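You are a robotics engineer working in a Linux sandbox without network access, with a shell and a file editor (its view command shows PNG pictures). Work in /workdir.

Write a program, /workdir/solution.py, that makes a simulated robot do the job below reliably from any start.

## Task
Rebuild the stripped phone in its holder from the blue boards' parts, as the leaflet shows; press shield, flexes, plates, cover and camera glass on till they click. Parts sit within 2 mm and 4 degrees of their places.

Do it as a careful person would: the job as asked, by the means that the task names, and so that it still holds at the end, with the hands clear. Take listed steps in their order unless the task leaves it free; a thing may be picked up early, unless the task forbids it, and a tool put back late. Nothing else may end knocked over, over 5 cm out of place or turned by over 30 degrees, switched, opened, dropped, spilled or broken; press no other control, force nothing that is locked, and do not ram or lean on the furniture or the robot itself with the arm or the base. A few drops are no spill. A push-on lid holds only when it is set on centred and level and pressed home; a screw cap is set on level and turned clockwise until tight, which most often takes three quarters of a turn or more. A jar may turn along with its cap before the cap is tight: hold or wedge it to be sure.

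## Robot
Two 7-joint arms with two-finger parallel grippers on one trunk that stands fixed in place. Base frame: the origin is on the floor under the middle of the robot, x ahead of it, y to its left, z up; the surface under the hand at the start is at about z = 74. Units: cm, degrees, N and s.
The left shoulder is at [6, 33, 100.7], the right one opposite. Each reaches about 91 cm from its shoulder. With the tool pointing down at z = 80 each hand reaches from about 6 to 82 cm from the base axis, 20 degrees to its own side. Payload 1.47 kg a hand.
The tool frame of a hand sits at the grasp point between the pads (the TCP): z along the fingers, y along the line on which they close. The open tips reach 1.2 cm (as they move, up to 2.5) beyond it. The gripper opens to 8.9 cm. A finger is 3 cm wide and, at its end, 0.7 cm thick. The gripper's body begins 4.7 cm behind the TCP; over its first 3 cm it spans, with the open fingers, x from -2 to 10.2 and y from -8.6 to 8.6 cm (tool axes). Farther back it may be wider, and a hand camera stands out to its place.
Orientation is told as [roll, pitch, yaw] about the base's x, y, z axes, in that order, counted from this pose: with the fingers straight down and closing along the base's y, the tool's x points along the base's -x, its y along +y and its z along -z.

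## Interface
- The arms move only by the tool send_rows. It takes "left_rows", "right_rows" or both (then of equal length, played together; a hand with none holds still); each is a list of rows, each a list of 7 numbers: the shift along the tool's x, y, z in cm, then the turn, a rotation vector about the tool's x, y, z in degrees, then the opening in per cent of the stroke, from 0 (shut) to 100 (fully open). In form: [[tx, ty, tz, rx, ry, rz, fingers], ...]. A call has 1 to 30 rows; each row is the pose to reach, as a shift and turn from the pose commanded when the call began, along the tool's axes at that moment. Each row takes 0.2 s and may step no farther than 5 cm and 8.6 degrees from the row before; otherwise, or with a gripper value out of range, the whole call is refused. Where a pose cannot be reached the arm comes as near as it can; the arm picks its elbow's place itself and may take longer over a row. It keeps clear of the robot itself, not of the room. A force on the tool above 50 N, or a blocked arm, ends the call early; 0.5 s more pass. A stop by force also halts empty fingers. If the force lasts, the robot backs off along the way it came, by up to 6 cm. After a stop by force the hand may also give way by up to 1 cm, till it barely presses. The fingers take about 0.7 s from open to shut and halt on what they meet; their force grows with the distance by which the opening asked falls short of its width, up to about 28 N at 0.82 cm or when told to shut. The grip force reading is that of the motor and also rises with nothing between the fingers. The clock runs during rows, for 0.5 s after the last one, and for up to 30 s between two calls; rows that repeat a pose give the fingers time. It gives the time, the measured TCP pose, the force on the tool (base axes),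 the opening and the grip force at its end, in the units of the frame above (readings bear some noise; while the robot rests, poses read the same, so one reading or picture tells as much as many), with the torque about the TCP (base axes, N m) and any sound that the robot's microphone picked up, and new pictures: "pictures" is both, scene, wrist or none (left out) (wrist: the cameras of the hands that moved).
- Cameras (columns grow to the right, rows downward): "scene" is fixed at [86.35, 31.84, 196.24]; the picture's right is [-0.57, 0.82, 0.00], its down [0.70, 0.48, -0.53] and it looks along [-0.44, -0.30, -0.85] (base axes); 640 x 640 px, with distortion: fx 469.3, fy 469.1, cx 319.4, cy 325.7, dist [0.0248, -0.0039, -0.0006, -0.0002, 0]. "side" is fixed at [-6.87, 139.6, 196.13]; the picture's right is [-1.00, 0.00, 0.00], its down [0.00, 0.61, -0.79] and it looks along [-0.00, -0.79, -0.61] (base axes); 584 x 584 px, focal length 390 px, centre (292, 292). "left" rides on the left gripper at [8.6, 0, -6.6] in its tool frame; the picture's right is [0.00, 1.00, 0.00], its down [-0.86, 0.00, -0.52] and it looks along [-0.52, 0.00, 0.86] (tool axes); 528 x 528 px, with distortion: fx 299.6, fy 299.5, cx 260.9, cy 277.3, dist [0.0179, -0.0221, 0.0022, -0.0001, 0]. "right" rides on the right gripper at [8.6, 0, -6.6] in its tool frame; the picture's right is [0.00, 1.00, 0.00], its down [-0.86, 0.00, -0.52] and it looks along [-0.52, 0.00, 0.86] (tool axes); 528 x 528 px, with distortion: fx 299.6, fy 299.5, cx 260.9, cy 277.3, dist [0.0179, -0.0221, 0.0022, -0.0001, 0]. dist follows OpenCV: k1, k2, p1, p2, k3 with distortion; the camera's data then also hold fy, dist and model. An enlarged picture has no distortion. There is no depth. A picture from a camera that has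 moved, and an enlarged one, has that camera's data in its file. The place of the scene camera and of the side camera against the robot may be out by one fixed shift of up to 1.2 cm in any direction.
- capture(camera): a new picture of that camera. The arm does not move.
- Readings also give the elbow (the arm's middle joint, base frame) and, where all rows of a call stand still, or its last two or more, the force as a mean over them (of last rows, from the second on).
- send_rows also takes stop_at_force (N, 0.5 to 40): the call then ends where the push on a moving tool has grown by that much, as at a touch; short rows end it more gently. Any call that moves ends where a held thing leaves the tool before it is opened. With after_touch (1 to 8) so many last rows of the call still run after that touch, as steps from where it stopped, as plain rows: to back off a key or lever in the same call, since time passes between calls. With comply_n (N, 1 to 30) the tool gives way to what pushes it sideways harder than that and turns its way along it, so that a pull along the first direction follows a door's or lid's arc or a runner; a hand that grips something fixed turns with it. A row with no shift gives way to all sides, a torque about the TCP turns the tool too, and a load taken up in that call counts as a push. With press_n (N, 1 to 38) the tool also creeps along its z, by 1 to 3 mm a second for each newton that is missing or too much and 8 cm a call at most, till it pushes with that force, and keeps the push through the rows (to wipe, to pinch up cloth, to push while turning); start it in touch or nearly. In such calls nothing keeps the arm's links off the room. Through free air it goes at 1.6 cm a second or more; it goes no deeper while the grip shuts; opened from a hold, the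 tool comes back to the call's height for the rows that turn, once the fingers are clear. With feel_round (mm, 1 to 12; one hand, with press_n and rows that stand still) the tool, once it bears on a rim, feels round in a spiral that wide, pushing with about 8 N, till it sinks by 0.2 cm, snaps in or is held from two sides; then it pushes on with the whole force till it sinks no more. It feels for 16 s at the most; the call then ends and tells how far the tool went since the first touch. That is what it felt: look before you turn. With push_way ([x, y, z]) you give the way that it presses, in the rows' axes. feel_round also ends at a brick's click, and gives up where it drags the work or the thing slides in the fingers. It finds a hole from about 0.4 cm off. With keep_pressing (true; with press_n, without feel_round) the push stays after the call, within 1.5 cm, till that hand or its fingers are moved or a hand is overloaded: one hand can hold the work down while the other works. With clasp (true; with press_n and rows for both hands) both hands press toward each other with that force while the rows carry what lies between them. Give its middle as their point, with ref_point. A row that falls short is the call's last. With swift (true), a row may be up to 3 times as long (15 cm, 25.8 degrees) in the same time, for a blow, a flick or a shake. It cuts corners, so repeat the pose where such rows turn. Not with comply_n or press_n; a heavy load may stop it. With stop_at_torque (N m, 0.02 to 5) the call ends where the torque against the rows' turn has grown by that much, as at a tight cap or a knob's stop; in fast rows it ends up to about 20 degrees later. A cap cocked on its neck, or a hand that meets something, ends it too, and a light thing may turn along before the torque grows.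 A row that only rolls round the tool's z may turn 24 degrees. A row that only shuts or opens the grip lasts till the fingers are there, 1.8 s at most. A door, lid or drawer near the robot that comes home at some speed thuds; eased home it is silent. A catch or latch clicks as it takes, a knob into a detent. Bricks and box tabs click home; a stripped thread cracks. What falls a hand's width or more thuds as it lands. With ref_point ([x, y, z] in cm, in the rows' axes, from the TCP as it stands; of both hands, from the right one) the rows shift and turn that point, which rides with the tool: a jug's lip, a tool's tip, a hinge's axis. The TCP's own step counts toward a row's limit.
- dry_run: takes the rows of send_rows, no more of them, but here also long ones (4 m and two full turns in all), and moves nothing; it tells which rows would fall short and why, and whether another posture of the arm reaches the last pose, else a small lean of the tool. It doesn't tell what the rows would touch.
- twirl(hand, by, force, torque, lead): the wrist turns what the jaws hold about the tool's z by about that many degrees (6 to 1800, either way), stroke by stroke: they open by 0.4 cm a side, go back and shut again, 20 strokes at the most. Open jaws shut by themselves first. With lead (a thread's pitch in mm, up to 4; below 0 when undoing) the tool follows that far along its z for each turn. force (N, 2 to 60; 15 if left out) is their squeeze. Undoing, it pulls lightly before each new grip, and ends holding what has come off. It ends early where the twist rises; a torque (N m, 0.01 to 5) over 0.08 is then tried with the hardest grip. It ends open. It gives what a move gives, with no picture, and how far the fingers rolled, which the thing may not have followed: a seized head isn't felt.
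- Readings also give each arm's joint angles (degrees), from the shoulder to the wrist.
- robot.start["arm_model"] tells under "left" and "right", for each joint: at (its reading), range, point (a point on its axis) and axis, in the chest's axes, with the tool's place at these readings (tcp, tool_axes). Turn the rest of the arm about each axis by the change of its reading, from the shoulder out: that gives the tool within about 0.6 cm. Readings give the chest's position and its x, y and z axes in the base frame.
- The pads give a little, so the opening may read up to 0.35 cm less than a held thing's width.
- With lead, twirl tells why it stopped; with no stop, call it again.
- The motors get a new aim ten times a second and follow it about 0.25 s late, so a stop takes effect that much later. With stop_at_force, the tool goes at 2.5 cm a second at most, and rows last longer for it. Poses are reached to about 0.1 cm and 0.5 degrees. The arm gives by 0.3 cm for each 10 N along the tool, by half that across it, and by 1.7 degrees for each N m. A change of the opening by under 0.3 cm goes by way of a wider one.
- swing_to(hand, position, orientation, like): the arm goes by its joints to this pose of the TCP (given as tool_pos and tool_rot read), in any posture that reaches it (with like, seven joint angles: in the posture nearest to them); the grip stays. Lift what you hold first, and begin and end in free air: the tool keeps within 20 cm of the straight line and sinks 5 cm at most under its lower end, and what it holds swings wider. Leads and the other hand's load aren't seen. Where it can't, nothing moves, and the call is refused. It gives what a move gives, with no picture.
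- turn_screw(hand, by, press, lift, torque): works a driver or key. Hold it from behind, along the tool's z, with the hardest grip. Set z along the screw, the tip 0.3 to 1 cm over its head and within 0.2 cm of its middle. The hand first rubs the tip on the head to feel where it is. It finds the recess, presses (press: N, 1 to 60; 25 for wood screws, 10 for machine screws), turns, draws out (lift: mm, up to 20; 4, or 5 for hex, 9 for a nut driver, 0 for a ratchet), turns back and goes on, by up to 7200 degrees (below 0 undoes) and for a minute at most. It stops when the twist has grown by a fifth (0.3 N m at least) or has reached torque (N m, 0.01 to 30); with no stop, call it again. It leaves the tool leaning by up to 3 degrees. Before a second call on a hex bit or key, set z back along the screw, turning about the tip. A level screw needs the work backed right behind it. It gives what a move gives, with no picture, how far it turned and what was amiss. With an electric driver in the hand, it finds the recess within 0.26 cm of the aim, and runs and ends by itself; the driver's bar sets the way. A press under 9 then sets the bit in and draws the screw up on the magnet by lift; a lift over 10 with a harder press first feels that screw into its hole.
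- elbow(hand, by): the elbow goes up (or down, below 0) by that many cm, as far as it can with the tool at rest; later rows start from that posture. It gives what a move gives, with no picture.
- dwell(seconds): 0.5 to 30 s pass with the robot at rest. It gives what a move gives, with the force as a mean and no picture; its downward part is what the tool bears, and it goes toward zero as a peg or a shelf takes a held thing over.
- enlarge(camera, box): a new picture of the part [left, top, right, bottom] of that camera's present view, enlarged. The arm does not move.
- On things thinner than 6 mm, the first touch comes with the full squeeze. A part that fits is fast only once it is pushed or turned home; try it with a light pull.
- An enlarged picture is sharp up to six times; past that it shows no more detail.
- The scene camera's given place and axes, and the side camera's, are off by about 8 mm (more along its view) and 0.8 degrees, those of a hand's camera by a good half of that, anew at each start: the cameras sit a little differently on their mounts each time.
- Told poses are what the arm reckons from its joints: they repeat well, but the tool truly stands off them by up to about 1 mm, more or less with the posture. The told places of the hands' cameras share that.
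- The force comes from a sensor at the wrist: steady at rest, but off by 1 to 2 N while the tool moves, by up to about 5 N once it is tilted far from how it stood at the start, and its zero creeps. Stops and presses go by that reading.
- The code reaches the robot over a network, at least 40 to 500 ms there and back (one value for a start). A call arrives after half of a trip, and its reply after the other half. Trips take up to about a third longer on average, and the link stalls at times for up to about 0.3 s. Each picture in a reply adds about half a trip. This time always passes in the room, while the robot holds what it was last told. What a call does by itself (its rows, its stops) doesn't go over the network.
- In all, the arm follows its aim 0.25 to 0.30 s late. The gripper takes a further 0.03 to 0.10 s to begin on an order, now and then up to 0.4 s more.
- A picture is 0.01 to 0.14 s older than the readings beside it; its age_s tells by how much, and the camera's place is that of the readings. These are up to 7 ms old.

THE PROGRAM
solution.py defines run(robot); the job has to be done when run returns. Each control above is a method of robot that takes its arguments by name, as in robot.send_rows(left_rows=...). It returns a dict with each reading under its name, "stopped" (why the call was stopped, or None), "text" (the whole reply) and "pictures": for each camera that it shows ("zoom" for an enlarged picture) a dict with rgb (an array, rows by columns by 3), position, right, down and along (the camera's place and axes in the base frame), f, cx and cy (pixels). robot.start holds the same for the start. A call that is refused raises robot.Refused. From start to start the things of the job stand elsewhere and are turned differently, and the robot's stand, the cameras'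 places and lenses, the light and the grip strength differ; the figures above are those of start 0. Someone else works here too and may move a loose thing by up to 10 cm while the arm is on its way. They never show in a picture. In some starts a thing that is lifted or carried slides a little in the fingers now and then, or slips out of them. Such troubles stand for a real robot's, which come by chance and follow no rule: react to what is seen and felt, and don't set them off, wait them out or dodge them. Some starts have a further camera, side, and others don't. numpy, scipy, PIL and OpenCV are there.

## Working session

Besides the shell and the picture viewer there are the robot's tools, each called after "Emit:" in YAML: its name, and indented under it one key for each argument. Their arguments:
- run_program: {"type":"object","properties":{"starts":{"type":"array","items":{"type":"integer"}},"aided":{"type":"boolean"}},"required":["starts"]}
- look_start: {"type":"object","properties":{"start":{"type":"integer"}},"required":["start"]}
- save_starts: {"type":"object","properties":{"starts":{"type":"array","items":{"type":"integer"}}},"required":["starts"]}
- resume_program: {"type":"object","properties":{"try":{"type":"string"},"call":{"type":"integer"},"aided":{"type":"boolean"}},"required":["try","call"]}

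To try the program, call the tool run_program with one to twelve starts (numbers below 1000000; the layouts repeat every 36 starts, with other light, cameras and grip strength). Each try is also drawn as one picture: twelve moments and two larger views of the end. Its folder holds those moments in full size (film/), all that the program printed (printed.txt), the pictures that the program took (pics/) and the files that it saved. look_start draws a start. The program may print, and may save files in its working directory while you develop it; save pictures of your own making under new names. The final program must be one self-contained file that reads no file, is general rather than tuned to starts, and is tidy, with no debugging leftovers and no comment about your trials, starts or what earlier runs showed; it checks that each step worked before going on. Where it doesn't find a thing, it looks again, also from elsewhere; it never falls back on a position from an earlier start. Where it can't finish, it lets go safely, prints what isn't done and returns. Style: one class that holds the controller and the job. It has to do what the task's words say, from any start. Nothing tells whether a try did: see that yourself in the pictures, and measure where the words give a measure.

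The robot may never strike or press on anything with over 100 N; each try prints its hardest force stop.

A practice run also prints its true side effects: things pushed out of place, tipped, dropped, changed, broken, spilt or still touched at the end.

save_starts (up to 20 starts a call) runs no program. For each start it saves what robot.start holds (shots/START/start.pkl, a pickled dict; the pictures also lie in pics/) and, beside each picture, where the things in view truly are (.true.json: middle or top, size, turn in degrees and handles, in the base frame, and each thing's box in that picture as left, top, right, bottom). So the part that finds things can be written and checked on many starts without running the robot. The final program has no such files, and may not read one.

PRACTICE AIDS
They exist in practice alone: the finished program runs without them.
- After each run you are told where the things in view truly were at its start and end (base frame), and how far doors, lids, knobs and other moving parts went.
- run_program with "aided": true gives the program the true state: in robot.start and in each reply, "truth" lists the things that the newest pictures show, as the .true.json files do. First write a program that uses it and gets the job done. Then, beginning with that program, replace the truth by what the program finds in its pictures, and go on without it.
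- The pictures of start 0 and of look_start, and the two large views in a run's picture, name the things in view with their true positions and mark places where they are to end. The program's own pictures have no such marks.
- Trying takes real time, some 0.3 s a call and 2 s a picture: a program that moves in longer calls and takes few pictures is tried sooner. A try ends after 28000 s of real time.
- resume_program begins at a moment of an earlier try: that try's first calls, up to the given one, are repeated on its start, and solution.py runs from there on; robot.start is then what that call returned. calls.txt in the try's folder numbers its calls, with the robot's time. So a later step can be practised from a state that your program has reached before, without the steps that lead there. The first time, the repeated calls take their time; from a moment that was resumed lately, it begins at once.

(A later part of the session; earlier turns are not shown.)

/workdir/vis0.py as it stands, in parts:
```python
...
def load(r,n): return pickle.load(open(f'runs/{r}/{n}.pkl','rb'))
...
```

```bash
cd /workdir && sed -n 222,305p core.py; cat off.py ev.py mont.py; ls runs; ls runs/018_start0 runs/018_start0/*/ | head -80
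```

```text
        inverse = np.linalg.inv(pose)
        start = apply(inverse, points)
        way = apply(inverse, eye) - start + 1e-9
        a, b = (-half - start) / way, (half - start) / way
        out |= np.minimum(a, b).max(-1).clip(0) < np.maximum(a, b).min(-1).clip(None, 1)
    return out


def project(shot, points):
    local = apply(np.linalg.inv(shot.camera), points)
    x, y = (local[..., :2] / local[..., 2:].clip(0.1)).clip(-1.5, 1.5).T
    k1, k2, p1, p2, k3 = shot.dist
    r = x * x + y * y
    gain = 1 + r * (k1 + r * (k2 + r * k3))
    warped = np.array([x * gain + 2 * p1 * x * y + p2 * (r + 2 * x * x), y * gain + p1 * (r + 2 * y * y) + 2 * p2 * x * y])
    return warped.T * shot.focal + shot.centre


def in_view(shot, pixels, margin=4):
    return ((pixels > margin) & (pixels < np.array(shot.image.shape[1::-1]) - 1 - margin)).all(-1)


def sample(image, pixels):
    pixels = pixels.astype(np.float32)
    return cv2.remap(image, pixels[..., 0], pixels[..., 1], cv2.INTER_LINEAR, borderMode=cv2.BORDER_REPLICATE)


def sight(shot, edges, pose, blocks):
    """Where a model's visible edges fall in a picture, and how they move with its pose."""
    eye = shot.camera[:3, 3]
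    points, normals = edges[:, 0:3].copy(), edges[:, 3:6]
    facing = ((apply(np.linalg.inv(pose), eye) - points) * normals).sum(1) > 0
    points[:, 2] -= facing * edges[:, 9]
    seen = in_view(shot, project(shot, apply(pose, points)))
    seen &= ~hidden(apply(pose, points + 0.04 * normals + [0, 0, 0.01]), eye, [*shot.blocks, *blocks])
    points, edges = points[seen], edges[seen]
    pixels = project(shot, apply(pose, points))
    along = project(shot, apply(pose, points + 0.01 * edges[:, 6:9])) - pixels
    along /= np.linalg.norm(along, axis=1, keepdims=True)
    across = along[:, ::-1] * [-1, 1]
    across *= np.sign(((project(shot, apply(pose, points + 0.01 * edges[:, 3:6])) - pixels) * across).sum(1))[:, None]
    slopes = np.stack([((project(shot, apply(pose @ frame(*step), points)) - pixels) * across).sum(1) / 1e-3
                       for step in 1e-3 * np.eye(6)], 1)
    return Record(shot=shot, pixels=pixels, along=along, across=across, slopes=slopes, sign=edges[:, 10], index=np.flatnonzero(seen))


def contrast(view, reach):
    """Edge strength at every half pixel along each edge point's normal, reach pixels to either side."""
    offsets = np.arange(-2 * reach - 8, 2 * reach + 9) / 2
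    line = view.pixels[:, None] + offsets[:, None] * view.across[:, None]
    profile = sum(sample(view.shot.image, line + k * view.along[:, None]) for k in (-3, -1.5, 0, 1.5, 3)) / 5
    slope = 2 * gaussian_filter1d(profile, 2, axis=1, order=1)[:, 8:-8]
    signed = (view.sign[:, None] * slope.sum(2) / 1.7).clip(0)
    return np.where(view.sign[:, None] == 0, np.linalg.norm(slope, axis=2), signed)


def fit(shots, edges, guess, reach, spread, blocks=()):
    """Fits an edge model's pose to pictures; returns it with the share of edges that were found.

    reach: how far to search in up to three of the six freedoms. spread: how far each may be off.
    """
    pose, reach, spread = guess, np.array(reach, float), np.array(spread, float)
    axes, free = np.flatnonzero(reach), np.flatnonzero(spread)

    def views():
        return [view for view in (sight(shot, edges, pose, blocks) for shot in shots) if len(view.pixels) > 5]

    for _ in range(2 if len(axes) else 0):
        seen = views()
        if not seen:
            return guess, 0.0
        slopes = np.vstack([view.slopes[:, axes] for view in seen])
        travel = abs(slopes).max(0) * reach[axes]
        counts = np.ceil(travel / 0.8).clip(1, 12).astype(int)
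        steps = reach[axes] / counts
        grid = np.stack(np.meshgrid(*[np.arange(-n, n + 1) * s for n, s in zip(counts, steps)])).reshape(len(axes), -1)
        span = int(travel.sum()) + 2
        strength = np.vstack([contrast(view, span) for view in seen])
        strength = maximum_filter1d(strength / (strength + 0.03), 2 * int((travel / counts).max()) + 1, axis=1)
        cells = np.rint(2 * (slopes @ grid + span)).astype(int)
        change = np.zeros(6)
        change[axes] = grid[:, np.take_along_axis(strength, cells, 1).sum(0).argmax()]
        pose = pose @ frame(*change)
        reach[axes] = np.minimum(3 * steps, reach[axes])
# offline helpers
import sys,os,glob; sys.path.insert(0,'/workdir')
exec(open('/workdir/core.py').read()); STATE=''; exec(open('/workdir/dev.py').read())
def loadfit(pat):
    f=sorted(glob.glob('/workdir/runs/'+pat+'.pkl'))[0] if not os.path.exists(pat) else pat
    ss,*rest=pickle.load(open(f,'rb'))
    return ([Record(**{**s,'image':np.sqrt(s['image'].astype('f4')/255)}) for s in ss],*rest)
def oldshot(r,n,fix):
    p=pickle.load(open(f'/workdir/runs/{r}_start0/{n}.pkl','rb'))
    return Record(image=np.sqrt(p['rgb'].astype('f4')/255),blocks=[],camera=PhoneBuilder.camera_of(p)@frame(*fix),dist=p.get('dist',np.zeros(5)),focal=np.array([p['f'],p.get('fy',p['f'])]),centre=np.array([p['cx'],p['cy']]))
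def rect(sh,pose,w,h,res,z=0):
    g=np.dstack(np.meshgrid(np.arange(-w/2,w/2,1/res),np.arange(h/2,-h/2,-1/res),[z])); return sample(sh.image,project(sh,apply(pose,g)))
def peaks(sh,pose,z,axis,span,at,half,thr=.012):
    s=np.arange(span[0],span[1],.004); t=np.linspace(at-half,at+half,15); g=np.zeros((15,len(s),3)); g[...,axis]=s; g[...,1-axis]=t[:,None]; g[...,2]=z
    p=sample(sh.image,project(sh,apply(pose,g))).mean(0); d=gaussian_filter1d(p,1.5,axis=0,order=1)*2.5; m=np.linalg.norm(d,axis=1)
    return ' '.join(f'{s[i]:.3f}({np.sign(d[i].sum())*m[i]*100:+.0f})' for i in range(2,len(s)-2) if m[i]==m[max(i-3,0):i+4].max() and m[i]>thr)
SHORT=dict(zip(PARTS,'board dock front ear wide main motor jack speaker battery shield coil bflex long dplate bplate cover glass'.split()))
exec(open('off.py').read())
import re
def variant(sig,inset):
    def contrast(view, reach):
        offsets = np.arange(-2 * reach - 12, 2 * reach + 13) / 2
        line = view.pixels[:, None] + offsets[:, None] * view.across[:, None]
        profile = sum(sample(view.shot.image, line + k * view.along[:, None]) for k in (-3, -1.5, 0, 1.5, 3)) / 5
        slope = sig * gaussian_filter1d(profile, sig, axis=1, order=1)[:, 12:-12]
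        signed = (view.sign[:, None] * slope.sum(2) / 1.7).clip(0)
        return np.where(view.sign[:, None] == 0, np.linalg.norm(slope, axis=2), signed)
    return contrast
files=[]
for n in PARTS:
    fs=sorted(glob.glob('runs/014_start0/f*_'+n.replace(' ','_')+'.pkl'))
    if fs: files.append((n,fs[0],fs[1],fs[4]))
for sig,inset in ((2,0),(2,.008)):
    contrast=variant(sig,inset); out=[]
    for n,*fs in files:
        sh=[list(x) for x in PARTS[n]['shapes']]; sh[0][2]-=2*inset; sh[0][3]-=2*inset
        if sh[0][4]>.4: sh[0][4]-=inset
        o=SHORT[n]
        for k,f in enumerate(fs):
            shots,edges,guess,reach,spread,blocks,pose,q=loadfit(f)
            p,q=_fit(shots,outline(sh),guess,(.4,.4,0,0,0,4),(1,1,0,0,0,5),blocks)
            e=between(guess,p); o+=f' [{e[0]:.2f} {e[1]:.2f} {e[5]:.1f} q{q:.2f}]'
        out.append(o)
    print(sig,inset); print('\n'.join(out))
# python3 mont.py cols size files...
import sys,cv2,numpy as np,os
c,s=int(sys.argv[1]),int(sys.argv[2]); ims=[]
for f in [f for f in sys.argv[3:] if not f.endswith('.pkl')]:
    im=cv2.imread(f)
    for k in range(max(1,round(im.shape[1]/im.shape[0]))):
        w=im.shape[0]; a=cv2.resize(im[:,k*w:(k+1)*w] if im.shape[1]>=1.9*w else im,(s,s),interpolation=cv2.INTER_AREA); cv2.putText(a,os.path.basename(f)[:-4],(3,14),0,.5,(0,255,255),1); ims.append(a)
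ims+=[ims[0]*0]*(-len(ims)%c)
cv2.imwrite('/workdir/tmp/a.png',np.vstack([np.hstack(ims[i:i+c]) for i in range(0,len(ims),c)]))
003_start0
004_start0
005_start0
006_start0
007_start0
008_start0
009_start0
010_start0
011_start32
012_start0
013_start0
014_start0
015_start0
016_start0
017_start0
018_start0
runs/018_start0:
after_back.png
after_came.png
calls.txt
f001_back_cover.jpg
f001_back_cover.pkl
f002_back_cover.jpg
f002_back_cover.pkl
f003_back_cover.jpg
f003_back_cover.pkl
f004_back_cover.jpg
f004_back_cover.pkl
f005_back_cover.jpg
f005_back_cover.pkl
f006_camera_glass.jpg
f006_camera_glass.pkl
f007_camera_glass.jpg
f007_camera_glass.pkl
f008_camera_glass.jpg
f008_camera_glass.pkl
f009_camera_glass.jpg
f009_camera_glass.pkl
f010_camera_glass.jpg
f010_camera_glass.pkl
film
film.png
held.png
pics
printed.txt
solution.py
state_421.pkl
state_442.pkl
state_461.pkl

runs/018_start0/film/:
00_396s.png
01_419s.png
02_442s.png
03_467s.png
04_492s.png
05_518s.png
06_518s.png
07_546s.png
08_576s.png
09_607s.png
10_639s.png
11_652s.png

runs/018_start0/pics/:
476_zoom.json
476_zoom.png
480_zoom.json
480_zoom.png
483_zoom.json
483_zoom.png
484_zoom.json
484_zoom.png
487_zoom.json
487_zoom.png
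488_zoom.json
488_zoom.png
494_zoom.json
494_zoom.png
498_zoom.json
498_zoom.png
504_zoom.json
504_zoom.png
505_zoom.json
505_zoom.png
508_zoom.json
508_zoom.png
509_zoom.json
509_zoom.png
514_zoom.json
514_zoom.png
```

```bash
cd /workdir && cat runs/018_start0/printed.txt | cut -c1-260; cat runs/017_start0/printed.txt | cut -c1-240 | head -90
```

```text
== back cover: state 421 t=596.4
#422 t599.0 l tip [52.024 30.062 89.999] yaw -90.3 tilt [-13.7  -0.2] gap 0.0 23.0N F [1.0, 0.2, 0.5] 
#423 t601.7 r tip [ 83.642 -16.76   76.802] yaw -78.1 tilt [-0.2 -0.3] gap 1.0 0.0N F [0.3, -0.3, -0.8] 
#424 t602.6 r tip [ 83.648 -16.752  76.823] yaw -78.1 tilt [-0.1 -0.4] gap 1.0 0.1N F [0.2, 0.0, -0.9] 
  fit f001_back_cover q=1.00 d=[ 0.074 -0.042  0.     0.     0.    -0.105] at [ 83.074 -23.685  75.293] -78.20
#426 t605.3 r tip [ 83.549 -16.816  75.826] yaw -78.1 tilt [-0.3  0.1] gap 0.32 24.6N F [0.0, 0.2, -0.9] 
    grip [-6.627  1.87   0.533 -0.3    0.142  0.137]
#427 t606.6 r tip [ 83.569 -16.776  77.586] yaw -78.1 tilt [-0.3  0.1] gap 0.32 25.2N F [0.2, 0.4, -1.2] 
#429 t610.0 r tip [76.4    5.031 77.357] yaw -90.0 tilt [-0.2  0.2] gap 0.32 25.4N F [0.3, 0.3, -0.9] 
#430 t610.9 r tip [76.39   5.054 77.377] yaw -90.0 tilt [-0.2  0.3] gap 0.32 24.9N F [0.1, 0.1, -1.3] 
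  fit f002_back_cover q=0.98 d=[ 0.01  -0.013 -0.    -0.229  0.096  0.245] at [76.426  5.047 77.345] -89.91
  fit f003_back_cover q=0.89 d=[-0.02  -0.035  0.018 -0.003 -0.004  0.128] at [74.45  -1.518 75.629] -89.94
#433 t613.8 r tip [76.35   5.141 76.497] yaw -90.0 tilt [-0.2  0.2] gap 0.32 25.1N F [0.2, 0.1, -0.9] 
    down [-0.02   0.029  0.267 -0.128  0.167  0.063] 0.25
#434 t615.8 r tip [76.382  5.131 77.725] yaw -90.0 tilt [-0.2  0.2] gap 2.2 0.2N F [0.3, 0.2, -1.1] 
  fit f004_back_cover q=0.79 d=[-0.005  0.009  0.07  -0.022 -0.022  0.173] at [74.495 -1.533 75.681] -89.90
  fit f005_back_cover q=0.85 d=[-0.01  -0.018  0.     0.     0.     0.225] at [74.477 -1.523 75.681] -89.67
RESULT back cover [-0.01  -0.018  0.     0.     0.     0.225]
#437 t617.5 r tip [74.412 -1.445 77.646] yaw -89.3 tilt [0.  0.4] gap 0.0 23.0N F [0.0, 0.5, -0.9] 
#438 t618.5 r tip [74.468 -1.535 77.635] yaw -89.6 tilt [-0.1  0.2] gap 0.0 22.8N F [0.5, 0.2, -0.8] 
#439 t621.3 r tip [74.492 -1.485 76.756] yaw -89.6 tilt [0.  0.2] gap 0.0 21.6N F [0.5, 0.2, 0.4] stopped in row 10 (right hand): the force on the tool changed by as much as
HEIGHT back cover 0.091
#440 t624.0 r tip [74.556 -1.495 76.585] yaw -89.6 tilt [0.7 0.2] gap 0.0 22.1N F [-1.0, -0.1, 9.2]  heard: snap
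   PRESS 10 [-0.028  0.08  -0.08   0.7    0.21   0.085] [-1.0, -0.1, 9.2]
'snap'
#441 t625.9 r tip [74.342 -1.545 79.156] yaw -89.6 tilt [ 0. -0.] gap 0.0 22.8N F [0.4, 0.3, -1.3] 
== camera glass: state 442 t=625.9
#443 t629.4 r tip [ 52.049 -29.989  90.089] yaw -89.9 tilt [-13.8  -0.2] gap 0.0 22.8N F [0.5, 0.5, -0.7] 
#444 t631.3 l tip [75.442 18.396 77.032] yaw -83.3 tilt [-0.2 -0.1] gap 4.0 0.0N F [2.8, -0.4, 1.5] 
#445 t632.3 l tip [75.437 18.413 76.963] yaw -83.0 tilt [-0.1 -0.3] gap 4.0 0.1N F [1.6, -0.3, 1.3] 
  fit f006_camera_glass q=0.76 d=[-0.017  0.008  0.     0.     0.    -0.376] at [75.45  18.466 75.306] -83.46
#447 t634.9 l tip [75.418 18.467 75.371] yaw -83.4 tilt [-0.1 -0.2] gap 3.32 6.8N F [1.9, 0.1, 1.4] 
    grip [-0.004 -0.031  0.066 -0.1   -0.213  0.052]
#448 t636.3 l tip [75.428 18.457 77.201] yaw -83.4 tilt [-0.1 -0.2] gap 3.32 7.0N F [2.0, -0.4, 1.1] 
#449 t638.7 l tip [76.387  3.602 77.06 ] yaw -89.8 tilt [-0.2 -0.2] gap 3.32 7.5N F [2.0, 0.1, 1.4] 
#450 t640.5 l tip [76.437  3.501 77.09 ] yaw -89.9 tilt [-0.2 -0.2] gap 3.32 7.4N F [1.6, -0.4, 1.4] 
  fit f007_camera_glass q=0.84 d=[ 0.03  -0.007  0.    -0.    -0.     0.015] at [76.46   3.466 77.125] -89.95
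  fit f008_camera_glass q=0.78 d=[ 0.039 -0.012  0.051 -0.019 -0.009  0.081] at [74.484 -1.556 75.692] -90.04
#453 t642.6 l tip [76.397  3.452 76.65 ] yaw -89.8 tilt [-0.2 -0.2] gap 3.32 7.5N F [1.9, -0.2, 2.0] 
    down [ 0.049  0.02   0.116 -0.1   -0.    -0.038] 0.1
#454 t644.2 l tip [76.278  3.481 78.03 ] yaw -89.9 tilt [-0.2 -0.2] gap 5.16 0.1N F [1.7, -0.1, 1.2] 
  fit f009_camera_glass q=0.92 d=[ 0.031 -0.011  0.011 -0.017  0.013  0.097] at [74.485 -1.547 75.651] -90.02
  fit f010_camera_glass q=0.84 d=[ 0.038 -0.025  0.    -0.    -0.     0.405] at [76.375  3.437 76.414] -89.39
RESULT camera glass [ 0.038 -0.025  0.    -0.    -0.     0.405]
#457 t646.2 l tip [76.393  3.41  77.796] yaw -89.4 tilt [ 0.  -0.1] gap 0.0 23.0N F [1.8, 0.0, 1.1] 
#458 t647.1 l tip [76.383  3.41  77.786] yaw -89.4 tilt [ 0.  -0.1] gap 0.0 22.5N F [1.8, 0.1, 1.2] 
#459 t649.5 l tip [76.373  3.41  76.886] yaw -89.4 tilt [ 0.  -0.1] gap 0.0 22.4N F [1.9, -0.2, 1.3] stopped in row 9 (left hand): the force on the tool changed by as much as w heard: snap
HEIGHT camera glass 0.116
'snap'
#460 t651.4 l tip [76.353  3.43  80.446] yaw -89.4 tilt [ 0.  -0.1] gap 0.0 22.8N F [1.5, -0.4, 1.4] 
== end: state 461 t=651.4
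#304 t398.9 r tip [72.713  1.346 77.104] yaw -90.9 tilt [-0.2  0.4] gap 0.0 22.8N F [0.0, -0.1, -0.5] 
#305 t400.6 r tip [72.667  1.385 77.067] yaw -91.0 tilt [ 0.1 -0.1] gap 0.0 22.6N F [0.3, -0.1, -0.8] 
#306 t403.1 r tip [72.687  1.405 76.267] yaw -91.0 tilt [ 0.1 -0.1] gap 0.0 22.5N F [0.6, 0.0, 0.5] stopped in row 8 (right hand): the force on the tool changed by as much as 
HEIGHT battery flex 0.006
#307 t405.8 r tip [72.692  1.435 76.203] yaw -91.0 tilt [0.6 0.1] gap 0.0 22.6N F [-3.4, -1.4, 10.1] 
   PRESS 10 [-0.04   0.065 -0.058  0.6    0.14  -0.073] [-3.4, -1.4, 10.1]
#308 t408.5 r tip [72.701  1.455 76.196] yaw -91.0 tilt [0.8 0.1] gap 0.0 21.8N F [-6.1, -2.6, 15.0] 
   PRESS 15 [-0.06   0.074 -0.066  0.8    0.139 -0.072] [-6.1, -2.6, 15.0]
#309 t411.2 r tip [72.711  1.458 76.188] yaw -91.0 tilt [1.  0.2] gap 0.0 22.3N F [-8.9, -4.0, 20.1] 
   PRESS 20 [-0.063  0.084 -0.073  1.001  0.208 -0.101] [-8.9, -4.0, 20.1]
#310 t413.9 r tip [72.721  1.456 76.171] yaw -91.1 tilt [1.2 0.2] gap 0.0 22.3N F [-12.4, -5.4, 26.2] 
   PRESS 26 [-0.062  0.094 -0.091  1.201  0.206 -0.2  ] [-12.4, -5.4, 26.2]
#311 t416.6 r tip [72.73   1.469 76.163] yaw -91.1 tilt [1.4 0.3] gap 0.0 21.3N F [-15.8, -6.9, 32.5] 
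   PRESS 32 [-0.074  0.103 -0.098  1.401  0.273 -0.229] [-15.8, -6.9, 32.5]
#312 t418.5 r tip [72.667  1.46  76.987] yaw -90.9 tilt [0.1 0. ] gap 0.0 23.2N F [0.2, 0.1, -0.4] 
#313 t419.4 r tip [72.708  1.485 76.183] yaw -90.4 tilt [-0.3 -0. ] gap 0.0 21.9N F [-6.0, -2.5, 19.9] 
#314 t420.4 r tip [72.613  1.43  77.064] yaw -90.9 tilt [-0.2 -0. ] gap 0.0 22.6N F [0.3, 0.4, -0.5] 
#315 t422.7 r tip [72.658  1.38  76.255] yaw -90.9 tilt [-0.1  0. ] gap 0.0 22.3N F [0.1, 0.2, 0.2] stopped in row 7 (right hand): the force on the tool changed by as much as 
HEIGHT2 battery flex -0.007
#316 t423.8 r tip [72.638  1.43  77.495] yaw -90.9 tilt [-0.1  0. ] gap 0.0 23.1N F [0.2, 0.1, -1.0] 
#317 t424.9 r tip [74.708  1.237 77.075] yaw -90.0 tilt [-0.1 -0.1] gap 0.0 23.1N F [0.2, 0.1, -0.4] 
#318 t425.8 r tip [74.698  1.271 77.085] yaw -89.9 tilt [-0.1  0. ] gap 0.0 22.7N F [0.1, 0.1, -0.9] 
#319 t428.3 r tip [74.748  1.291 76.245] yaw -89.9 tilt [-0.1  0. ] gap 0.0 22.0N F [0.3, 0.2, 0.5] stopped in row 8 (right hand): the force on the tool changed by as much as 
HEIGHT long flex 0.012
#320 t431.0 r tip [74.842  1.342 76.183] yaw -89.9 tilt [0.6 0.2] gap 0.0 21.6N F [-1.1, -0.5, 10.3] 
   PRESS 10 [-0.048  0.105 -0.05   0.601  0.209 -0.134] [-1.1, -0.5, 10.3]
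#321 t433.7 r tip [74.866  1.345 76.179] yaw -89.9 tilt [1.1 0.3] gap 0.0 22.0N F [-1.5, -1.6, 15.3] 
   PRESS 15 [-0.051  0.129 -0.054  1.101  0.276 -0.162] [-1.5, -1.6, 15.3]
#322 t436.4 r tip [74.86   1.347 76.168] yaw -89.7 tilt [1.8 0.1] gap 0.0 22.0N F [-0.6, -0.3, 20.1] 
   PRESS 20 [-0.054  0.123 -0.065  1.8    0.069  0.024] [-0.6, -0.3, 20.1]
#323 t439.1 r tip [74.846  1.343 76.161] yaw -90.0 tilt [3.4 0.5] gap 0.0 21.3N F [-0.4, 0.2, 25.5] 
   PRESS 26 [-0.049  0.11  -0.073  3.403  0.458 -0.238] [-0.4, 0.2, 25.5]
#324 t441.8 r tip [74.866  1.333 76.156] yaw -90.0 tilt [5.7 0.1] gap 0.0 22.4N F [-2.1, -0.7, 31.3] 
   PRESS 32 [-0.039  0.129 -0.077  5.7    0.05  -0.273] [-2.1, -0.7, 31.3]
#325 t443.7 r tip [74.227  0.779 76.325] yaw -90.4 tilt [ 3.  -0.7] gap 0.0 22.9N F [0.0, 0.3, -0.7] 
#326 t444.6 r tip [74.319  0.98  76.1  ] yaw -90.2 tilt [-1.5 -0.4] gap 0.0 21.7N F [-7.2, -3.2, 23.7] 
#327 t445.6 r tip [74.793  1.269 77.054] yaw -89.8 tilt [-0.2 -0.3] gap 0.0 22.5N F [0.1, 0.2, -0.6] 
#328 t447.8 r tip [74.722  1.312 76.259] yaw -89.8 tilt [0.2 0. ] gap 0.0 21.6N F [0.0, -0.1, 0.2] stopped in row 7 (right hand): the force on the tool changed by as much as 
HEIGHT2 long flex 0.025
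#329 t448.9 r tip [74.722  1.304 77.439] yaw -89.7 tilt [0.2 0. ] gap 0.0 22.1N F [0.3, 0.2, -0.6] 
#330 t450.4 r tip [74.793 -6.089 76.992] yaw -89.7 tilt [-0.4  0.1] gap 0.0 22.9N F [0.1, 0.2, -0.7] 
#331 t451.3 r tip [74.767 -6.09  76.937] yaw -89.7 tilt [ 0.1 -0.1] gap 0.0 22.3N F [0.2, 0.2, -1.0] 
#332 t453.7 r tip [74.762 -6.117 76.236] yaw -89.7 tilt [0. 0.] gap 0.0 21.6N F [0.0, 0.1, 0.3] stopped in row 8 (right hand): the force on the tool changed by as much as 
HEIGHT long flex 0.003
#333 t456.4 r tip [74.811 -6.087 76.176] yaw -89.8 tilt [0.8 0.2] gap 0.0 22.4N F [-1.5, -0.9, 10.3] 
   PRESS 10 [-0.02   0.042 -0.057  0.8    0.209 -0.034] [-1.5, -0.9, 10.3]
#334 t459.1 r tip [74.805 -6.077 76.172] yaw -89.8 tilt [1.3 0.4] gap 0.0 21.2N F [-1.1, 0.1, 15.0] 
   PRESS 15 [-0.03   0.037 -0.061  1.302  0.414 -0.019] [-1.1, 0.1, 15.0]
#335 t461.8 r tip [74.814 -6.067 76.16 ] yaw -89.7 tilt [1.9 0.6] gap 0.0 22.5N F [-1.1, -0.8, 20.6] 
   PRESS 20 [-0.04   0.046 -0.073  1.903  0.615 -0.001] [-1.1, -0.8, 20.6]
#336 t464.6 r tip [74.802 -6.079 76.149] yaw -89.8 tilt [3.3 0.6] gap 0.0 22.3N F [-1.6, -0.2, 26.2] 
   PRESS 26 [-0.028  0.033 -0.084  3.304  0.596 -0.093] [-1.6, -0.2, 26.2]
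#337 t467.3 r tip [74.795 -6.057 76.14 ] yaw -89.9 tilt [5.9 0.9] gap 0.0 22.3N F [-1.7, -0.1, 32.1] 
   PRESS 32 [-0.05   0.027 -0.094  5.909  0.874 -0.207] [-1.7, -0.1, 32.1]
#338 t469.1 r tip [74.037 -6.334 76.445] yaw -89.8 tilt [3.  0.1] gap 0.0 22.6N F [0.1, 0.4, -0.6] 
#339 t470.0 r tip [74.135 -6.276 75.759] yaw -89.8 tilt [-1.6 -0.4] gap 0.0 22.1N F [-8.8, -1.5, 21.7] 
#340 t471.0 r tip [74.813 -6.096 76.954] yaw -89.9 tilt [-0.2  0.1] gap 0.0 22.7N F [0.0, -0.1, -1.4] 
#341 t473.2 r tip [74.762 -6.105 76.256] yaw -89.8 tilt [0.  0.1] gap 0.0 21.8N F [0.0, 0.2, 0.2] stopped in row 7 (right hand): the force on the tool changed by as much as 
HEIGHT2 long flex 0.023
#342 t474.3 r tip [74.748 -6.105 77.415] yaw -89.8 tilt [-0.1  0.1] gap 0.0 22.8N F [0.3, 0.3, -0.8] 
== chip shield: state 342 t=474.3
#343 t476.8 r tip [ 52.059 -30.029  89.999] yaw -89.8 tilt [-14.   -0.2] gap 0.0 23.0N F [0.4, 0.7, -0.5] 
#344 t478.6 l tip [62.645 13.863 77.01 ] yaw -83.2 tilt [0.2 0.1] gap 2.2 0.2N F [2.1, 0.0, 0.4] 
#345 t479.6 l tip [62.541 13.897 76.948] yaw -83.0 tilt [ 0.1 -0. ] gap 2.2 0.1N F [1.9, -0.4, 1.0] 
  fit f001_chip_shield q=1.00 d=[-0.148 -0.051  0.     0.     0.    -0.397] at [62.089 13.994 75.306] -83.49
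#347 t482.2 l tip [62.493 14.021 75.187] yaw -83.5 tilt [ 0.1 -0. ] gap 1.52 8.2N F [1.8, -0.4, 1.3] 
    grip [ 0.018  0.405 -0.119  0.1   -0.    -0.014]
#348 t483.5 l tip [62.453 14.111 77.027] yaw -83.5 tilt [ 0.1 -0. ] gap 1.52 8.0N F [2.1, 0.0, 1.0] 
#349 t485.4 l tip [74.113  2.787 76.996] yaw -90.0 tilt [ 0.  -0.1] gap 1.52 8.2N F [1.7, -0.2, 1.0] 
#350 t486.4 l tip [74.143  2.846 76.988] yaw -90.1 tilt [ 0.2 -0.1] gap 1.52 7.2N F [1.9, -0.2, 1.1] 
  fit f002_chip_shield q=0.81 d=[ 0.     0.03  -0.     0.    -0.    -0.272] at [73.768  2.865 77.106] -90.33
  fit f003_chip_shield q=0.93 d=[ 0.018  0.011  0.049 -0.001 -0.016  0.057] at [74.508 -1.534 75.689] -90.06
#353 t488.5 l tip [74.138  2.772 76.157] yaw -89.6 tilt [ 0.1 -0.1] gap 1.52 8.1N F [2.0, -0.3, 2.1] 
    down [ 0.022  0.03   0.302  0.    -0.071  0.138] 0.3
#354 t490.7 l tip [74.081  2.796 77.484] yaw -89.5 tilt [0.1 0. ] gap 3.32 0.0N F [1.6, -0.4, 1.3] 
  fit f004_chip_shield q=0.92 d=[ 0.01  -0.007  0.037 -0.006 -0.028  0.136] at [74.489 -1.526 75.677] -89.98
  fit f005_chip_shield q=1.00 d=[-0.035  0.017 -0.     0.     0.    -1.195] at [73.725  2.852 75.945] -91.08
RESULT chip shield [-0.035  0.017 -0.     0.     0.    -1.195]
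#357 t492.2 l tip [73.692  2.788 76.919] yaw -91.0 tilt [0.2 0. ] gap 0.0 21.5N F [1.6, -0.5, 0.7] 
#358 t493.2 l tip [73.772  2.909 76.949] yaw -90.9 tilt [0.2 0. ] gap 0.0 21.6N F [1.6, -0.1, 1.3] 
#359 t495.4 l tip [73.727  2.87  76.167] yaw -90.9 tilt [0.1 0. ] gap 0.0 21.3N F [1.9, -0.3, 1.0] stopped in row 8 (left hand): the force on the tool changed by as much as w heard: snap
HEIGHT chip shield 0.086
#360 t498.1 l tip [73.821  2.799 76.073] yaw -90.9 tilt [ 0.6 -0.2] gap 0.0 21.8N F [-2.3, 1.5, 10.1] 
   PRESS 10 [ 0.052  0.097 -0.008  0.601 -0.209  0.169] [-2.3, 1.5, 10.1]
#361 t500.8 l tip [73.836  2.776 76.065] yaw -90.9 tilt [ 0.7 -0.3] gap 0.0 22.0N F [-4.3, 2.3, 14.3] 
   PRESS 15 [ 0.074  0.112 -0.016  0.701 -0.278  0.198] [-4.3, 2.3, 14.3]
#362 t503.5 l tip [73.851  2.747 76.076] yaw -90.8 tilt [ 0.8 -0.3] gap 0.0 22.2N F [-7.5, 4.1, 20.7] 
   PRESS 20 [ 0.103  0.128 -0.005  0.801 -0.277  0.298] [-7.5, 4.1, 20.7]
#363 t506.2 l tip [73.855  2.728 76.06 ] yaw -90.9 tilt [ 1.1 -0.4] gap 0.0 21.8N F [-9.5, 4.6, 26.9] 
   PRESS 26 [ 0.121  0.133 -0.021  1.102 -0.415  0.154] [-9.5, 4.6, 26.9]
```

View /workdir/start0/pics/000_scene.png

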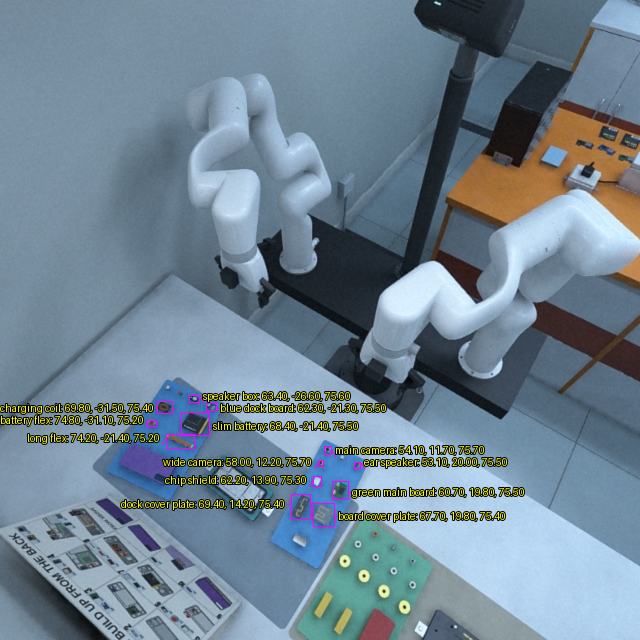

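```bash
cd /workdir && sed -n 305,345p core.py; grep -E "RESULT|down|grip|HEIGHT|^==" runs/016_start0/printed.txt | cut -c1-120
```

```text
        reach[axes] = np.minimum(3 * steps, reach[axes])

    offsets = np.arange(-24, 25) / 2
    for band in (3, 2.5, 2, 2):
        seen = views()
        if not seen:
            return guess, 0.0
        slopes = np.vstack([view.slopes for view in seen])
        grain = np.clip(BEVEL * abs(slopes[:, :2]).max(), 1, 3)
        slopes, span = slopes[:, free], band * grain
        strength = np.vstack([contrast(view, 12) for view in seen])
        peaks = (strength >= np.roll(strength, 1, 1)) & (strength > np.roll(strength, -1, 1)) & (abs(offsets) <= span)
        best = (peaks * strength * np.exp(-(offsets / span) ** 2)).argmax(1).clip(1, 47)
        before, peak, after = (strength[np.arange(len(best)), best + k] for k in (-1, 0, 1))
        gaps = offsets[best] + 0.25 * (before - after) / (before - 2 * peak + after - 1e-9)
        found = (abs(gaps) <= span + 0.5) & (peak > max(0.008, 3 * np.percentile(strength, 30)))
        gaps = np.where(found, gaps, 0)
        drift = between(guess, pose)[free]
        step = np.zeros(len(free))
        for _ in range(6):
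            weights = found * peak / (peak + 0.03) / (1 + ((gaps - slopes @ step) / grain) ** 2)
            weights *= 150 * len(seen) / len(gaps) / grain ** 2
            step = np.linalg.solve(slopes.T * weights @ slopes + np.diag(spread[free] ** -2),
                                   slopes.T * weights @ gaps - drift / spread[free] ** 2)
        change = np.zeros(6)
        change[free] = step
        pose = pose @ frame(*change)
    return pose, float(np.mean(found & (abs(gaps - slopes @ step) < 1.3 * grain)))


def search(shots, edges, middle, span, yaws, scale):
    """Level poses within span of middle at which an edge model matches best, as (score, pose)."""
    ticks = np.arange(-span, span, 1 / scale)
    ground = np.dstack(np.meshgrid(ticks, ticks, [0.0])) + middle
    field, count = np.zeros(ground.shape[:2], complex), np.zeros(ground.shape[:2])
    for shot in shots:
        pixels = project(shot, ground)
        seen = in_view(shot, pixels) & ~hidden(ground, shot.camera[:3, 3], shot.blocks)
        blur = 0.5 * shot.focal[0] / (shot.camera[2, 3] - middle[2]) / scale
        image = sample(cv2.GaussianBlur(shot.image, (0, 0), blur), pixels)
        twice = ((cv2.Sobel(image, -1, 1, 0) + 1j * cv2.Sobel(image, -1, 0, 1)) ** 2).sum(2) / 64
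== main board: state 26 t=48.6
    grip [-0.054  0.45  -0.078  0.001  0.212 -0.073]
    down [0.003 0.011 0.277 0.103 0.211 0.025] 0.26
RESULT main board [0.009 0.021 0.    0.    0.    0.093]
HEIGHT main board 0.028
== dock board: state 43 t=69.4
    grip [ 0.038  0.062 -0.052  0.2   -0.07   0.009]
    down [ 0.016  0.011  0.323  0.099  0.071 -0.167] 0.3
RESULT dock board [-0.004  0.011  0.    -0.    -0.    -0.171]
HEIGHT dock board -0.0
== front camera: state 61 t=93.7
    grip [-0.001  0.011  0.183  0.2    0.07  -0.066]
    down [-0.065 -0.01   0.085 -0.1    0.    -0.065] 0.07
RESULT front camera [ 0.009 -0.001  0.    -0.     0.     0.295]
HEIGHT front camera 0.081
== ear speaker: state 79 t=116.3
    grip [ 0.001  0.326  0.222  0.    -0.141  0.172]
    down [-0.019 -0.032  0.009 -0.1    0.07  -0.226] 0.03
RESULT ear speaker [-0.005 -0.009  0.     0.     0.    -0.262]
HEIGHT ear speaker 0.037
== wide camera: state 96 t=137.2
    grip [ 0.001 -0.01   0.238  0.2   -0.071 -0.26 ]
    down [-0.032  0.013  0.039  0.001  0.141 -0.25 ] 0.02
RESULT wide camera [ 0.026  0.021  0.     0.    -0.    -0.754]
HEIGHT wide camera 0.045
== main camera: state 113 t=157.3
    grip [-0.038 -0.512  0.36  -0.2    0.071 -0.186]
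    down [-0.002 -0.035  0.304 -0.1    0.071  0.109] 0.3
RESULT main camera [-0.002 -0.029 -0.     0.    -0.    -0.994]
HEIGHT main camera 0.096
== coin motor: state 130 t=178.0
    grip [ 0.067 -0.001  0.05  -0.1    0.    -0.209]
    down [-0.038 -0.018  0.15   0.2    0.07   0.042] 0.13
RESULT coin motor [ 0.03  -0.025  0.     0.     0.     0.001]
HEIGHT coin motor 0.055
== headphone jack: state 148 t=201.6
    grip [ 0.03  -0.008  0.257 -0.1   -0.212 -0.155]
    down [ 0.009  0.02   0.238 -0.1   -0.    -0.029] 0.17
RESULT headphone jack [ 0.023  0.032 -0.     0.    -0.    -1.562]
HEIGHT headphone jack 0.027
== speaker box: state 165 t=223.6
    grip [ 0.013 -0.032  0.196  0.1    0.141 -0.152]
    down [ 0.029 -0.     0.107 -0.001 -0.212 -0.103] 0.05
RESULT speaker box [-0.013  0.005  0.     0.     0.    -0.048]
HEIGHT speaker box -0.025
== battery: state 182 t=245.7
    grip [ 0.042 -0.128  0.178  0.1    0.212  0.141]
    down [ 0.035  0.046  0.082  0.1   -0.07  -0.057] 0.02
RESULT battery [ 0.012 -0.011  0.    -0.     0.    -0.022]
HEIGHT battery -0.006
== chip shield: state 199 t=266.6
    grip [ 0.064  0.362  0.017  0.2   -0.14   0.247]
== charging coil: state 205 t=277.2
    grip [ 0.002 -0.042 -0.096  0.1    0.     0.107]
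    down [ 0.    -0.015  0.171  0.001 -0.212  0.02 ] 0.16
RESULT charging coil [ 0.048  0.079 -0.     0.    -0.    -0.071]
HEIGHT charging coil 0.008
== battery flex: state 223 t=300.8
    grip [-0.058  0.032 -0.062  0.3    0.001  0.279]
    down [-0.02   0.01   0.106  0.101 -0.21  -0.047] 0.11
RESULT battery flex [-0.016 -0.017  0.     0.     0.    -0.937]
HEIGHT battery flex 0.034
HEIGHT2 battery flex -0.006
== long flex: state 254 t=338.3
    grip [ 0.009  0.005 -0.067 -0.    -0.071 -0.145]
    down [ 0.059  0.051  0.258  0.2   -0.141  0.282] 0.11
RESULT long flex [ 0.092 -0.056  0.     0.     0.     0.167]
HEIGHT long flex 0.024
HEIGHT2 long flex 0.024
HEIGHT long flex 0.024
HEIGHT2 long flex 0.004
== end: state 303 t=397.0
```

```bash
cd /workdir && sed -n 1,75p runs/016_start0/printed.txt | cut -c1-200
```

```text
#1 t4.5 l tip [59.463 18.047 95.919] yaw -90.0 tilt [-14.2  -0.1] gap 8.88 0.1N F [0.7, -0.2, 1.3] 
#2 t5.6 l tip [59.892 18.05  95.146] yaw -89.9 tilt [-14.2  -0. ] gap 6.0 0.1N F [0.8, -0.2, 1.0] 
  fit f001_ q=1.00 d=[-0.378  0.24  -0.307  0.019  0.015  0.033] at [ 63.84   18.294 108.079] -89.94
  fit f002_ q=0.94 d=[ 0.068 -0.037  0.     0.     0.     0.911] at [64.971 17.179 74.5  ] -83.09
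  fit f003_ q=0.97 d=[ 0.122 -0.013  0.     0.     0.     0.002] at [74.487 -1.622 75.65 ] -90.00
#5 t11.7 r tip [ 59.47  -18.006  95.847] yaw -89.9 tilt [-14.    0.2] gap 8.88 0.1N F [-0.2, -0.2, 0.1] 
#6 t13.0 r tip [ 59.911 -18.003  95.185] yaw -89.8 tilt [-14.    0.2] gap 6.0 0.1N F [-0.2, -0.1, 0.0] 
  fit f004_ q=1.00 d=[-0.214 -0.067 -0.447  0.02   0.022 -0.091] at [ 64.171 -17.834 108.325] -89.68
  fit f005_ q=0.90 d=[-0.132  0.061  0.     0.     0.    -0.091] at [ 74.782 -25.358  74.5  ] -78.09
  fit f006_ q=0.96 d=[0.05  0.06  0.    0.    0.    0.113] at [74.393 -1.55  75.65 ] -89.89
#9 t16.4 l tip [51.947 29.966 90.026] yaw -90.0 tilt [-14.1  -0.1] gap 6.0 0.0N F [0.6, 0.2, 0.8] 
#10 t18.3 r tip [ 65.925 -27.301  77.513] yaw -78.3 tilt [-0.1 -0.1] gap 1.0 0.1N F [0.0, -0.3, 0.2] 
#11 t19.2 r tip [ 65.925 -27.261  77.523] yaw -78.3 tilt [-0.1 -0.1] gap 1.0 0.1N F [0.0, 0.1, 0.0] 
#12 t22.1 r tip [ 65.994 -27.247  74.493] yaw -78.2 tilt [-0.1  0. ] gap 1.0 0.1N F [0.1, 0.0, 0.0] stopped in row 11 (right hand): the force on the tool changed by as much as
#13 t24.5 r tip [73.899 -2.249 77.243] yaw -89.9 tilt [-0.1  0. ] gap 1.0 0.0N F [-0.2, 0.3, 0.0] 
#14 t25.4 r tip [74.084 -2.393 77.214] yaw -90.0 tilt [ 0.  -0.1] gap 1.0 0.1N F [-0.1, -0.2, -0.2] 
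  fit f007_ q=0.98 d=[-0.011  0.092 -0.039 -0.057 -0.28  -0.183] at [74.485 -1.539 75.611] -90.07
#16 t28.4 r tip [74.094 -2.319 75.664] yaw -89.9 tilt [0. 0.] gap 1.0 0.1N F [0.1, -0.2, 0.4] stopped in row 9 (right hand): the force on the tool changed by as much as 
#17 t29.9 r tip [74.054 -2.362 77.624] yaw -89.9 tilt [ 0.  -0.1] gap 1.0 0.0N F [-0.1, -0.1, -0.2] 
#18 t33.5 r tip [ 52.1   -30.026  90.078] yaw -89.8 tilt [-14.    0.1] gap 1.0 0.0N F [-0.1, -0.3, 0.2] 
#19 t36.2 l tip [56.9   16.256 77.53 ] yaw -83.0 tilt [-0.4 -0.1] gap 1.0 0.0N F [1.4, -0.2, 1.2] 
#20 t37.9 l tip [57.043 16.254 77.506] yaw -83.0 tilt [0.1 0.1] gap 1.0 0.1N F [1.7, -0.1, 1.2] 
#21 t40.7 l tip [57.043 16.234 74.506] yaw -83.0 tilt [0.1 0.1] gap 1.0 0.1N F [2.0, 0.1, 1.3] stopped in row 11 (left hand): the force on the tool changed by as much as 
#22 t43.2 l tip [74.084 -2.457 77.224] yaw -90.3 tilt [ 0.  -0.1] gap 1.0 0.1N F [1.6, -0.3, 1.4] 
#23 t44.1 l tip [74.189 -2.337 77.236] yaw -90.3 tilt [ 0.1 -0.1] gap 1.0 0.1N F [1.8, -0.2, 1.2] 
  fit f008_ q=0.99 d=[-0.105  0.009 -0.01  -0.063 -0.405 -0.119] at [74.496 -1.517 75.64 ] -90.12
#25 t47.1 l tip [74.189 -2.427 75.656] yaw -90.3 tilt [ 0.1 -0.1] gap 1.0 0.0N F [1.5, -0.1, 1.9] stopped in row 9 (left hand): the force on the tool changed by as much as w
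#26 t48.6 l tip [74.209 -2.377 77.666] yaw -90.3 tilt [ 0.1 -0.1] gap 1.0 0.0N F [1.7, 0.2, 1.1] 
== main board: state 26 t=48.6
#27 t50.5 l tip [60.951 19.647 76.978] yaw -82.9 tilt [0.1 0.1] gap 3.4 0.0N F [1.5, -0.2, 1.4] 
#28 t51.4 l tip [61.051 19.764 76.968] yaw -82.9 tilt [0.1 0.2] gap 3.4 0.0N F [1.6, -0.4, 1.3] 
  fit f009_main_board q=0.99 d=[-0.06   0.003  0.     0.     0.    -0.126] at [60.635 19.735 75.306] -83.21
#30 t53.8 l tip [61.075 19.842 75.227] yaw -83.3 tilt [0.  0.2] gap 2.68 7.2N F [1.8, -0.1, 1.2] 
    grip [-0.054  0.45  -0.078  0.001  0.212 -0.073]
#31 t55.1 l tip [61.115 19.792 77.057] yaw -83.3 tilt [0.  0.2] gap 2.68 7.2N F [2.0, 0.0, 1.1] 
#32 t57.4 l tip [74.191  2.477 76.747] yaw -89.8 tilt [0.  0.5] gap 2.68 7.3N F [2.0, -0.3, 1.0] 
#33 t58.3 l tip [74.146  2.438 76.729] yaw -89.9 tilt [0.1 0.4] gap 2.68 7.3N F [1.6, -0.4, 1.2] 
  fit f010_main_board q=0.95 d=[-0.04   0.026  0.     0.    -0.     0.371] at [73.723  2.423 76.806] -89.50
  fit f011_main_board q=0.98 d=[ 0.028  0.012  0.017 -0.041  0.034  0.06 ] at [74.508 -1.545 75.657] -90.06
#36 t60.4 l tip [74.147  2.315 75.849] yaw -90.5 tilt [0.1 0.4] gap 2.68 6.9N F [2.5, -0.5, 1.9] 
    down [0.003 0.011 0.277 0.103 0.211 0.025] 0.26
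#37 t62.7 l tip [73.986  2.341 77.259] yaw -90.5 tilt [0.1 0.4] gap 4.64 0.1N F [2.0, -0.4, 1.2] 
  fit f012_main_board q=0.97 d=[ 0.077 -0.018  0.006 -0.03   0.056  0.046] at [74.478 -1.593 75.646] -90.07
  fit f013_main_board q=0.98 d=[0.009 0.021 0.    0.    0.    0.093] at [73.704  2.249 75.624] -89.98
RESULT main board [0.009 0.021 0.    0.    0.    0.093]
#40 t64.9 l tip [73.717  2.72  76.727] yaw -90.0 tilt [ 0.1 -0.2] gap 0.0 23.0N F [1.7, -0.1, 1.0] 
#41 t65.9 l tip [73.717  2.72  76.737] yaw -90.0 tilt [ 0.1 -0.2] gap 0.0 22.3N F [1.6, -0.5, 1.0] 
#42 t68.3 l tip [73.677  2.79  75.967] yaw -90.0 tilt [ 0.1 -0.2] gap 0.0 21.8N F [1.7, 0.0, 1.7] stopped in row 8 (left hand): the force on the tool changed by as much as w
HEIGHT main board 0.028
#43 t69.4 l tip [73.717  2.76  77.227] yaw -90.0 tilt [ 0.1 -0.2] gap 0.0 22.8N F [1.8, 0.0, 1.1] 
== dock board: state 43 t=69.4
#44 t72.0 l tip [51.979 29.903 90.139] yaw -90.0 tilt [-14.2   0.3] gap 0.0 22.5N F [0.8, -0.3, 0.4] 
#45 t74.3 r tip [ 62.14  -21.183  76.829] yaw -77.8 tilt [ 0.1 -0. ] gap 3.0 0.0N F [-0.2, 0.4, -0.1] 
#46 t76.0 r tip [ 62.135 -21.273  76.891] yaw -77.9 tilt [0.2 0. ] gap 3.0 0.0N F [0.0, 0.0, 0.0] 
  fit f014_dock_board q=0.95 d=[0.037 0.052 0.    0.    0.    0.112] at [ 62.227 -21.299  75.293] -77.98
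#48 t78.5 r tip [ 62.295 -21.323  75.241] yaw -78.0 tilt [ 0.2 -0.1] gap 2.28 6.9N F [0.0, -0.1, -0.2] 
    grip [ 0.038  0.062 -0.052  0.2   -0.07   0.009]
#49 t79.8 r tip [ 62.225 -21.293  77.091] yaw -78.0 tilt [ 0.2 -0.1] gap 2.28 7.2N F [0.0, 0.0, -0.2] 
#50 t81.9 r tip [74.62  -6.796 76.831] yaw -90.2 tilt [ 0.2 -0.1] gap 2.28 7.1N F [-0.1, -0.6, -0.2] 
#51 t82.8 r tip [74.585 -6.777 76.832] yaw -90.0 tilt [0.3 0.1] gap 2.28 6.6N F [0.0, 0.0, -0.4] 
  fit f015_dock_board q=0.85 d=[ 0.039  0.02   0.     0.    -0.    -0.548] at [74.543 -6.778 76.884] -90.59
  fit f016_dock_board q=0.97 d=[ 0.011  0.025  0.016 -0.007  0.054  0.08 ] at [74.511 -1.55  75.627] -89.99
#54 t85.0 r tip [74.565 -6.815 75.972] yaw -89.6 tilt [ 0.3 -0. ] gap 2.28 7.2N F [-0.2, 0.0, 0.0] 
    down [ 0.016  0.011  0.323  0.099  0.071 -0.167] 0.3
#55 t87.2 r tip [74.447 -6.773 77.349] yaw -89.6 tilt [0.3 0.1] gap 4.16 0.1N F [0.0, 0.1, -0.2] 
  fit f017_dock_board q=0.96 d=[ 0.017  0.011  0.011 -0.001  0.059 -0.005] at [74.496 -1.556 75.621] -90.08
  fit f018_dock_board q=0.92 d=[-0.004  0.011  0.    -0.    -0.    -0.171] at [74.501 -6.802 75.642] -90.25
RESULT dock board [-0.004  0.011  0.    -0.    -0.    -0.171]
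#58 t89.3 r tip [74.498 -7.604 76.975] yaw -90.3 tilt [-0.1 -0.2] gap 0.0 22.8N F [-0.1, 0.2, -0.1] 
#59 t90.2 r tip [74.498 -7.605 76.965] yaw -90.4 tilt [-0.1 -0.2] gap 0.0 22.7N F [0.2, -0.2, -0.3] 
#60 t92.6 r tip [74.518 -7.574 76.145] yaw -90.3 tilt [-0.1 -0.2] gap 0.0 22.1N F [-0.1, 0.2, 0.6] stopped in row 8 (right hand): the force on the tool changed by as much as 
HEIGHT dock board -0.0
#61 t93.7 r tip [74.498 -7.614 77.305] yaw -90.3 tilt [-0.1 -0.2] gap 0.0 22.6N F [-0.2, 0.0, -0.4] 
== front camera: state 61 t=93.7
#62 t96.2 r tip [ 51.904 -30.106  89.779] yaw -90.0 tilt [-13.9   0.1] gap 0.0 22.5N F [0.2, 0.1, -0.5] 
```

```bash
cd /workdir && ls shots/1 shots/1/pics; python3 - <<'E'
import json,glob,cv2,numpy as np
ims=[]
for s in range(0,36,3):
    f=glob.glob(f'shots/{s}/pics/*scene.png')[0]
    t=json.load(open(f.replace('.png','.true.json')))
    if s==0: print(json.dumps(t)[:600])
    im=cv2.imread(f)
    th=t['things'] if isinstance(t,dict) and 'things' in t else t
    b=np.array([x['box'] for x in th if 'box' in x])
    c=((b[:,:2].min(0)+b[:,2:].max(0))/2).astype(int); c=np.clip(c,150,490)
    ims.append(cv2.resize(im[c[1]-150:c[1]+150,c[0]-150:c[0]+150],(400,400),interpolation=cv2.INTER_CUBIC))
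cv2.imwrite('tmp/a.png',np.vstack([np.hstack(ims[i:i+4]) for i in (0,4,8)]))
E
```

```text
shots/1:
pics
start.pkl

shots/1/pics:
000_left.json
000_left.png
000_left.true.json
000_right.json
000_right.png
000_right.true.json
000_scene.json
000_scene.png
000_scene.true.json
000_side.json
000_side.png
000_side.true.json
{"time_s": 0.0, "things": [{"name": "green main board", "centre": [60.7, 19.8, 75.5], "size": [2.7, 3.6, 0.3], "yaw": -83.0, "tilt": 0, "foot_top_z": [75.3, 75.6], "box": [332, 481, 348, 499]}, {"name": "blue dock board", "centre": [62.3, -21.3, 75.5], "size": [2.3, 1.6, 0.5], "yaw": -78.0, "tilt": 0, "foot_top_z": [75.3, 75.8], "box": [206, 402, 216, 410]}, {"name": "ear speaker", "centre": [53.1, 20.0, 75.5], "size": [0.9, 1.5, 0.5], "yaw": -83.0, "tilt": 0, "foot_top_z": [75.3, 75.8], "box": [354, 462, 360, 468]}, {"name": "front camera", "centre": [53.6, 15.9, 75.6], "size": [0.9, 0.9, 0.5
```

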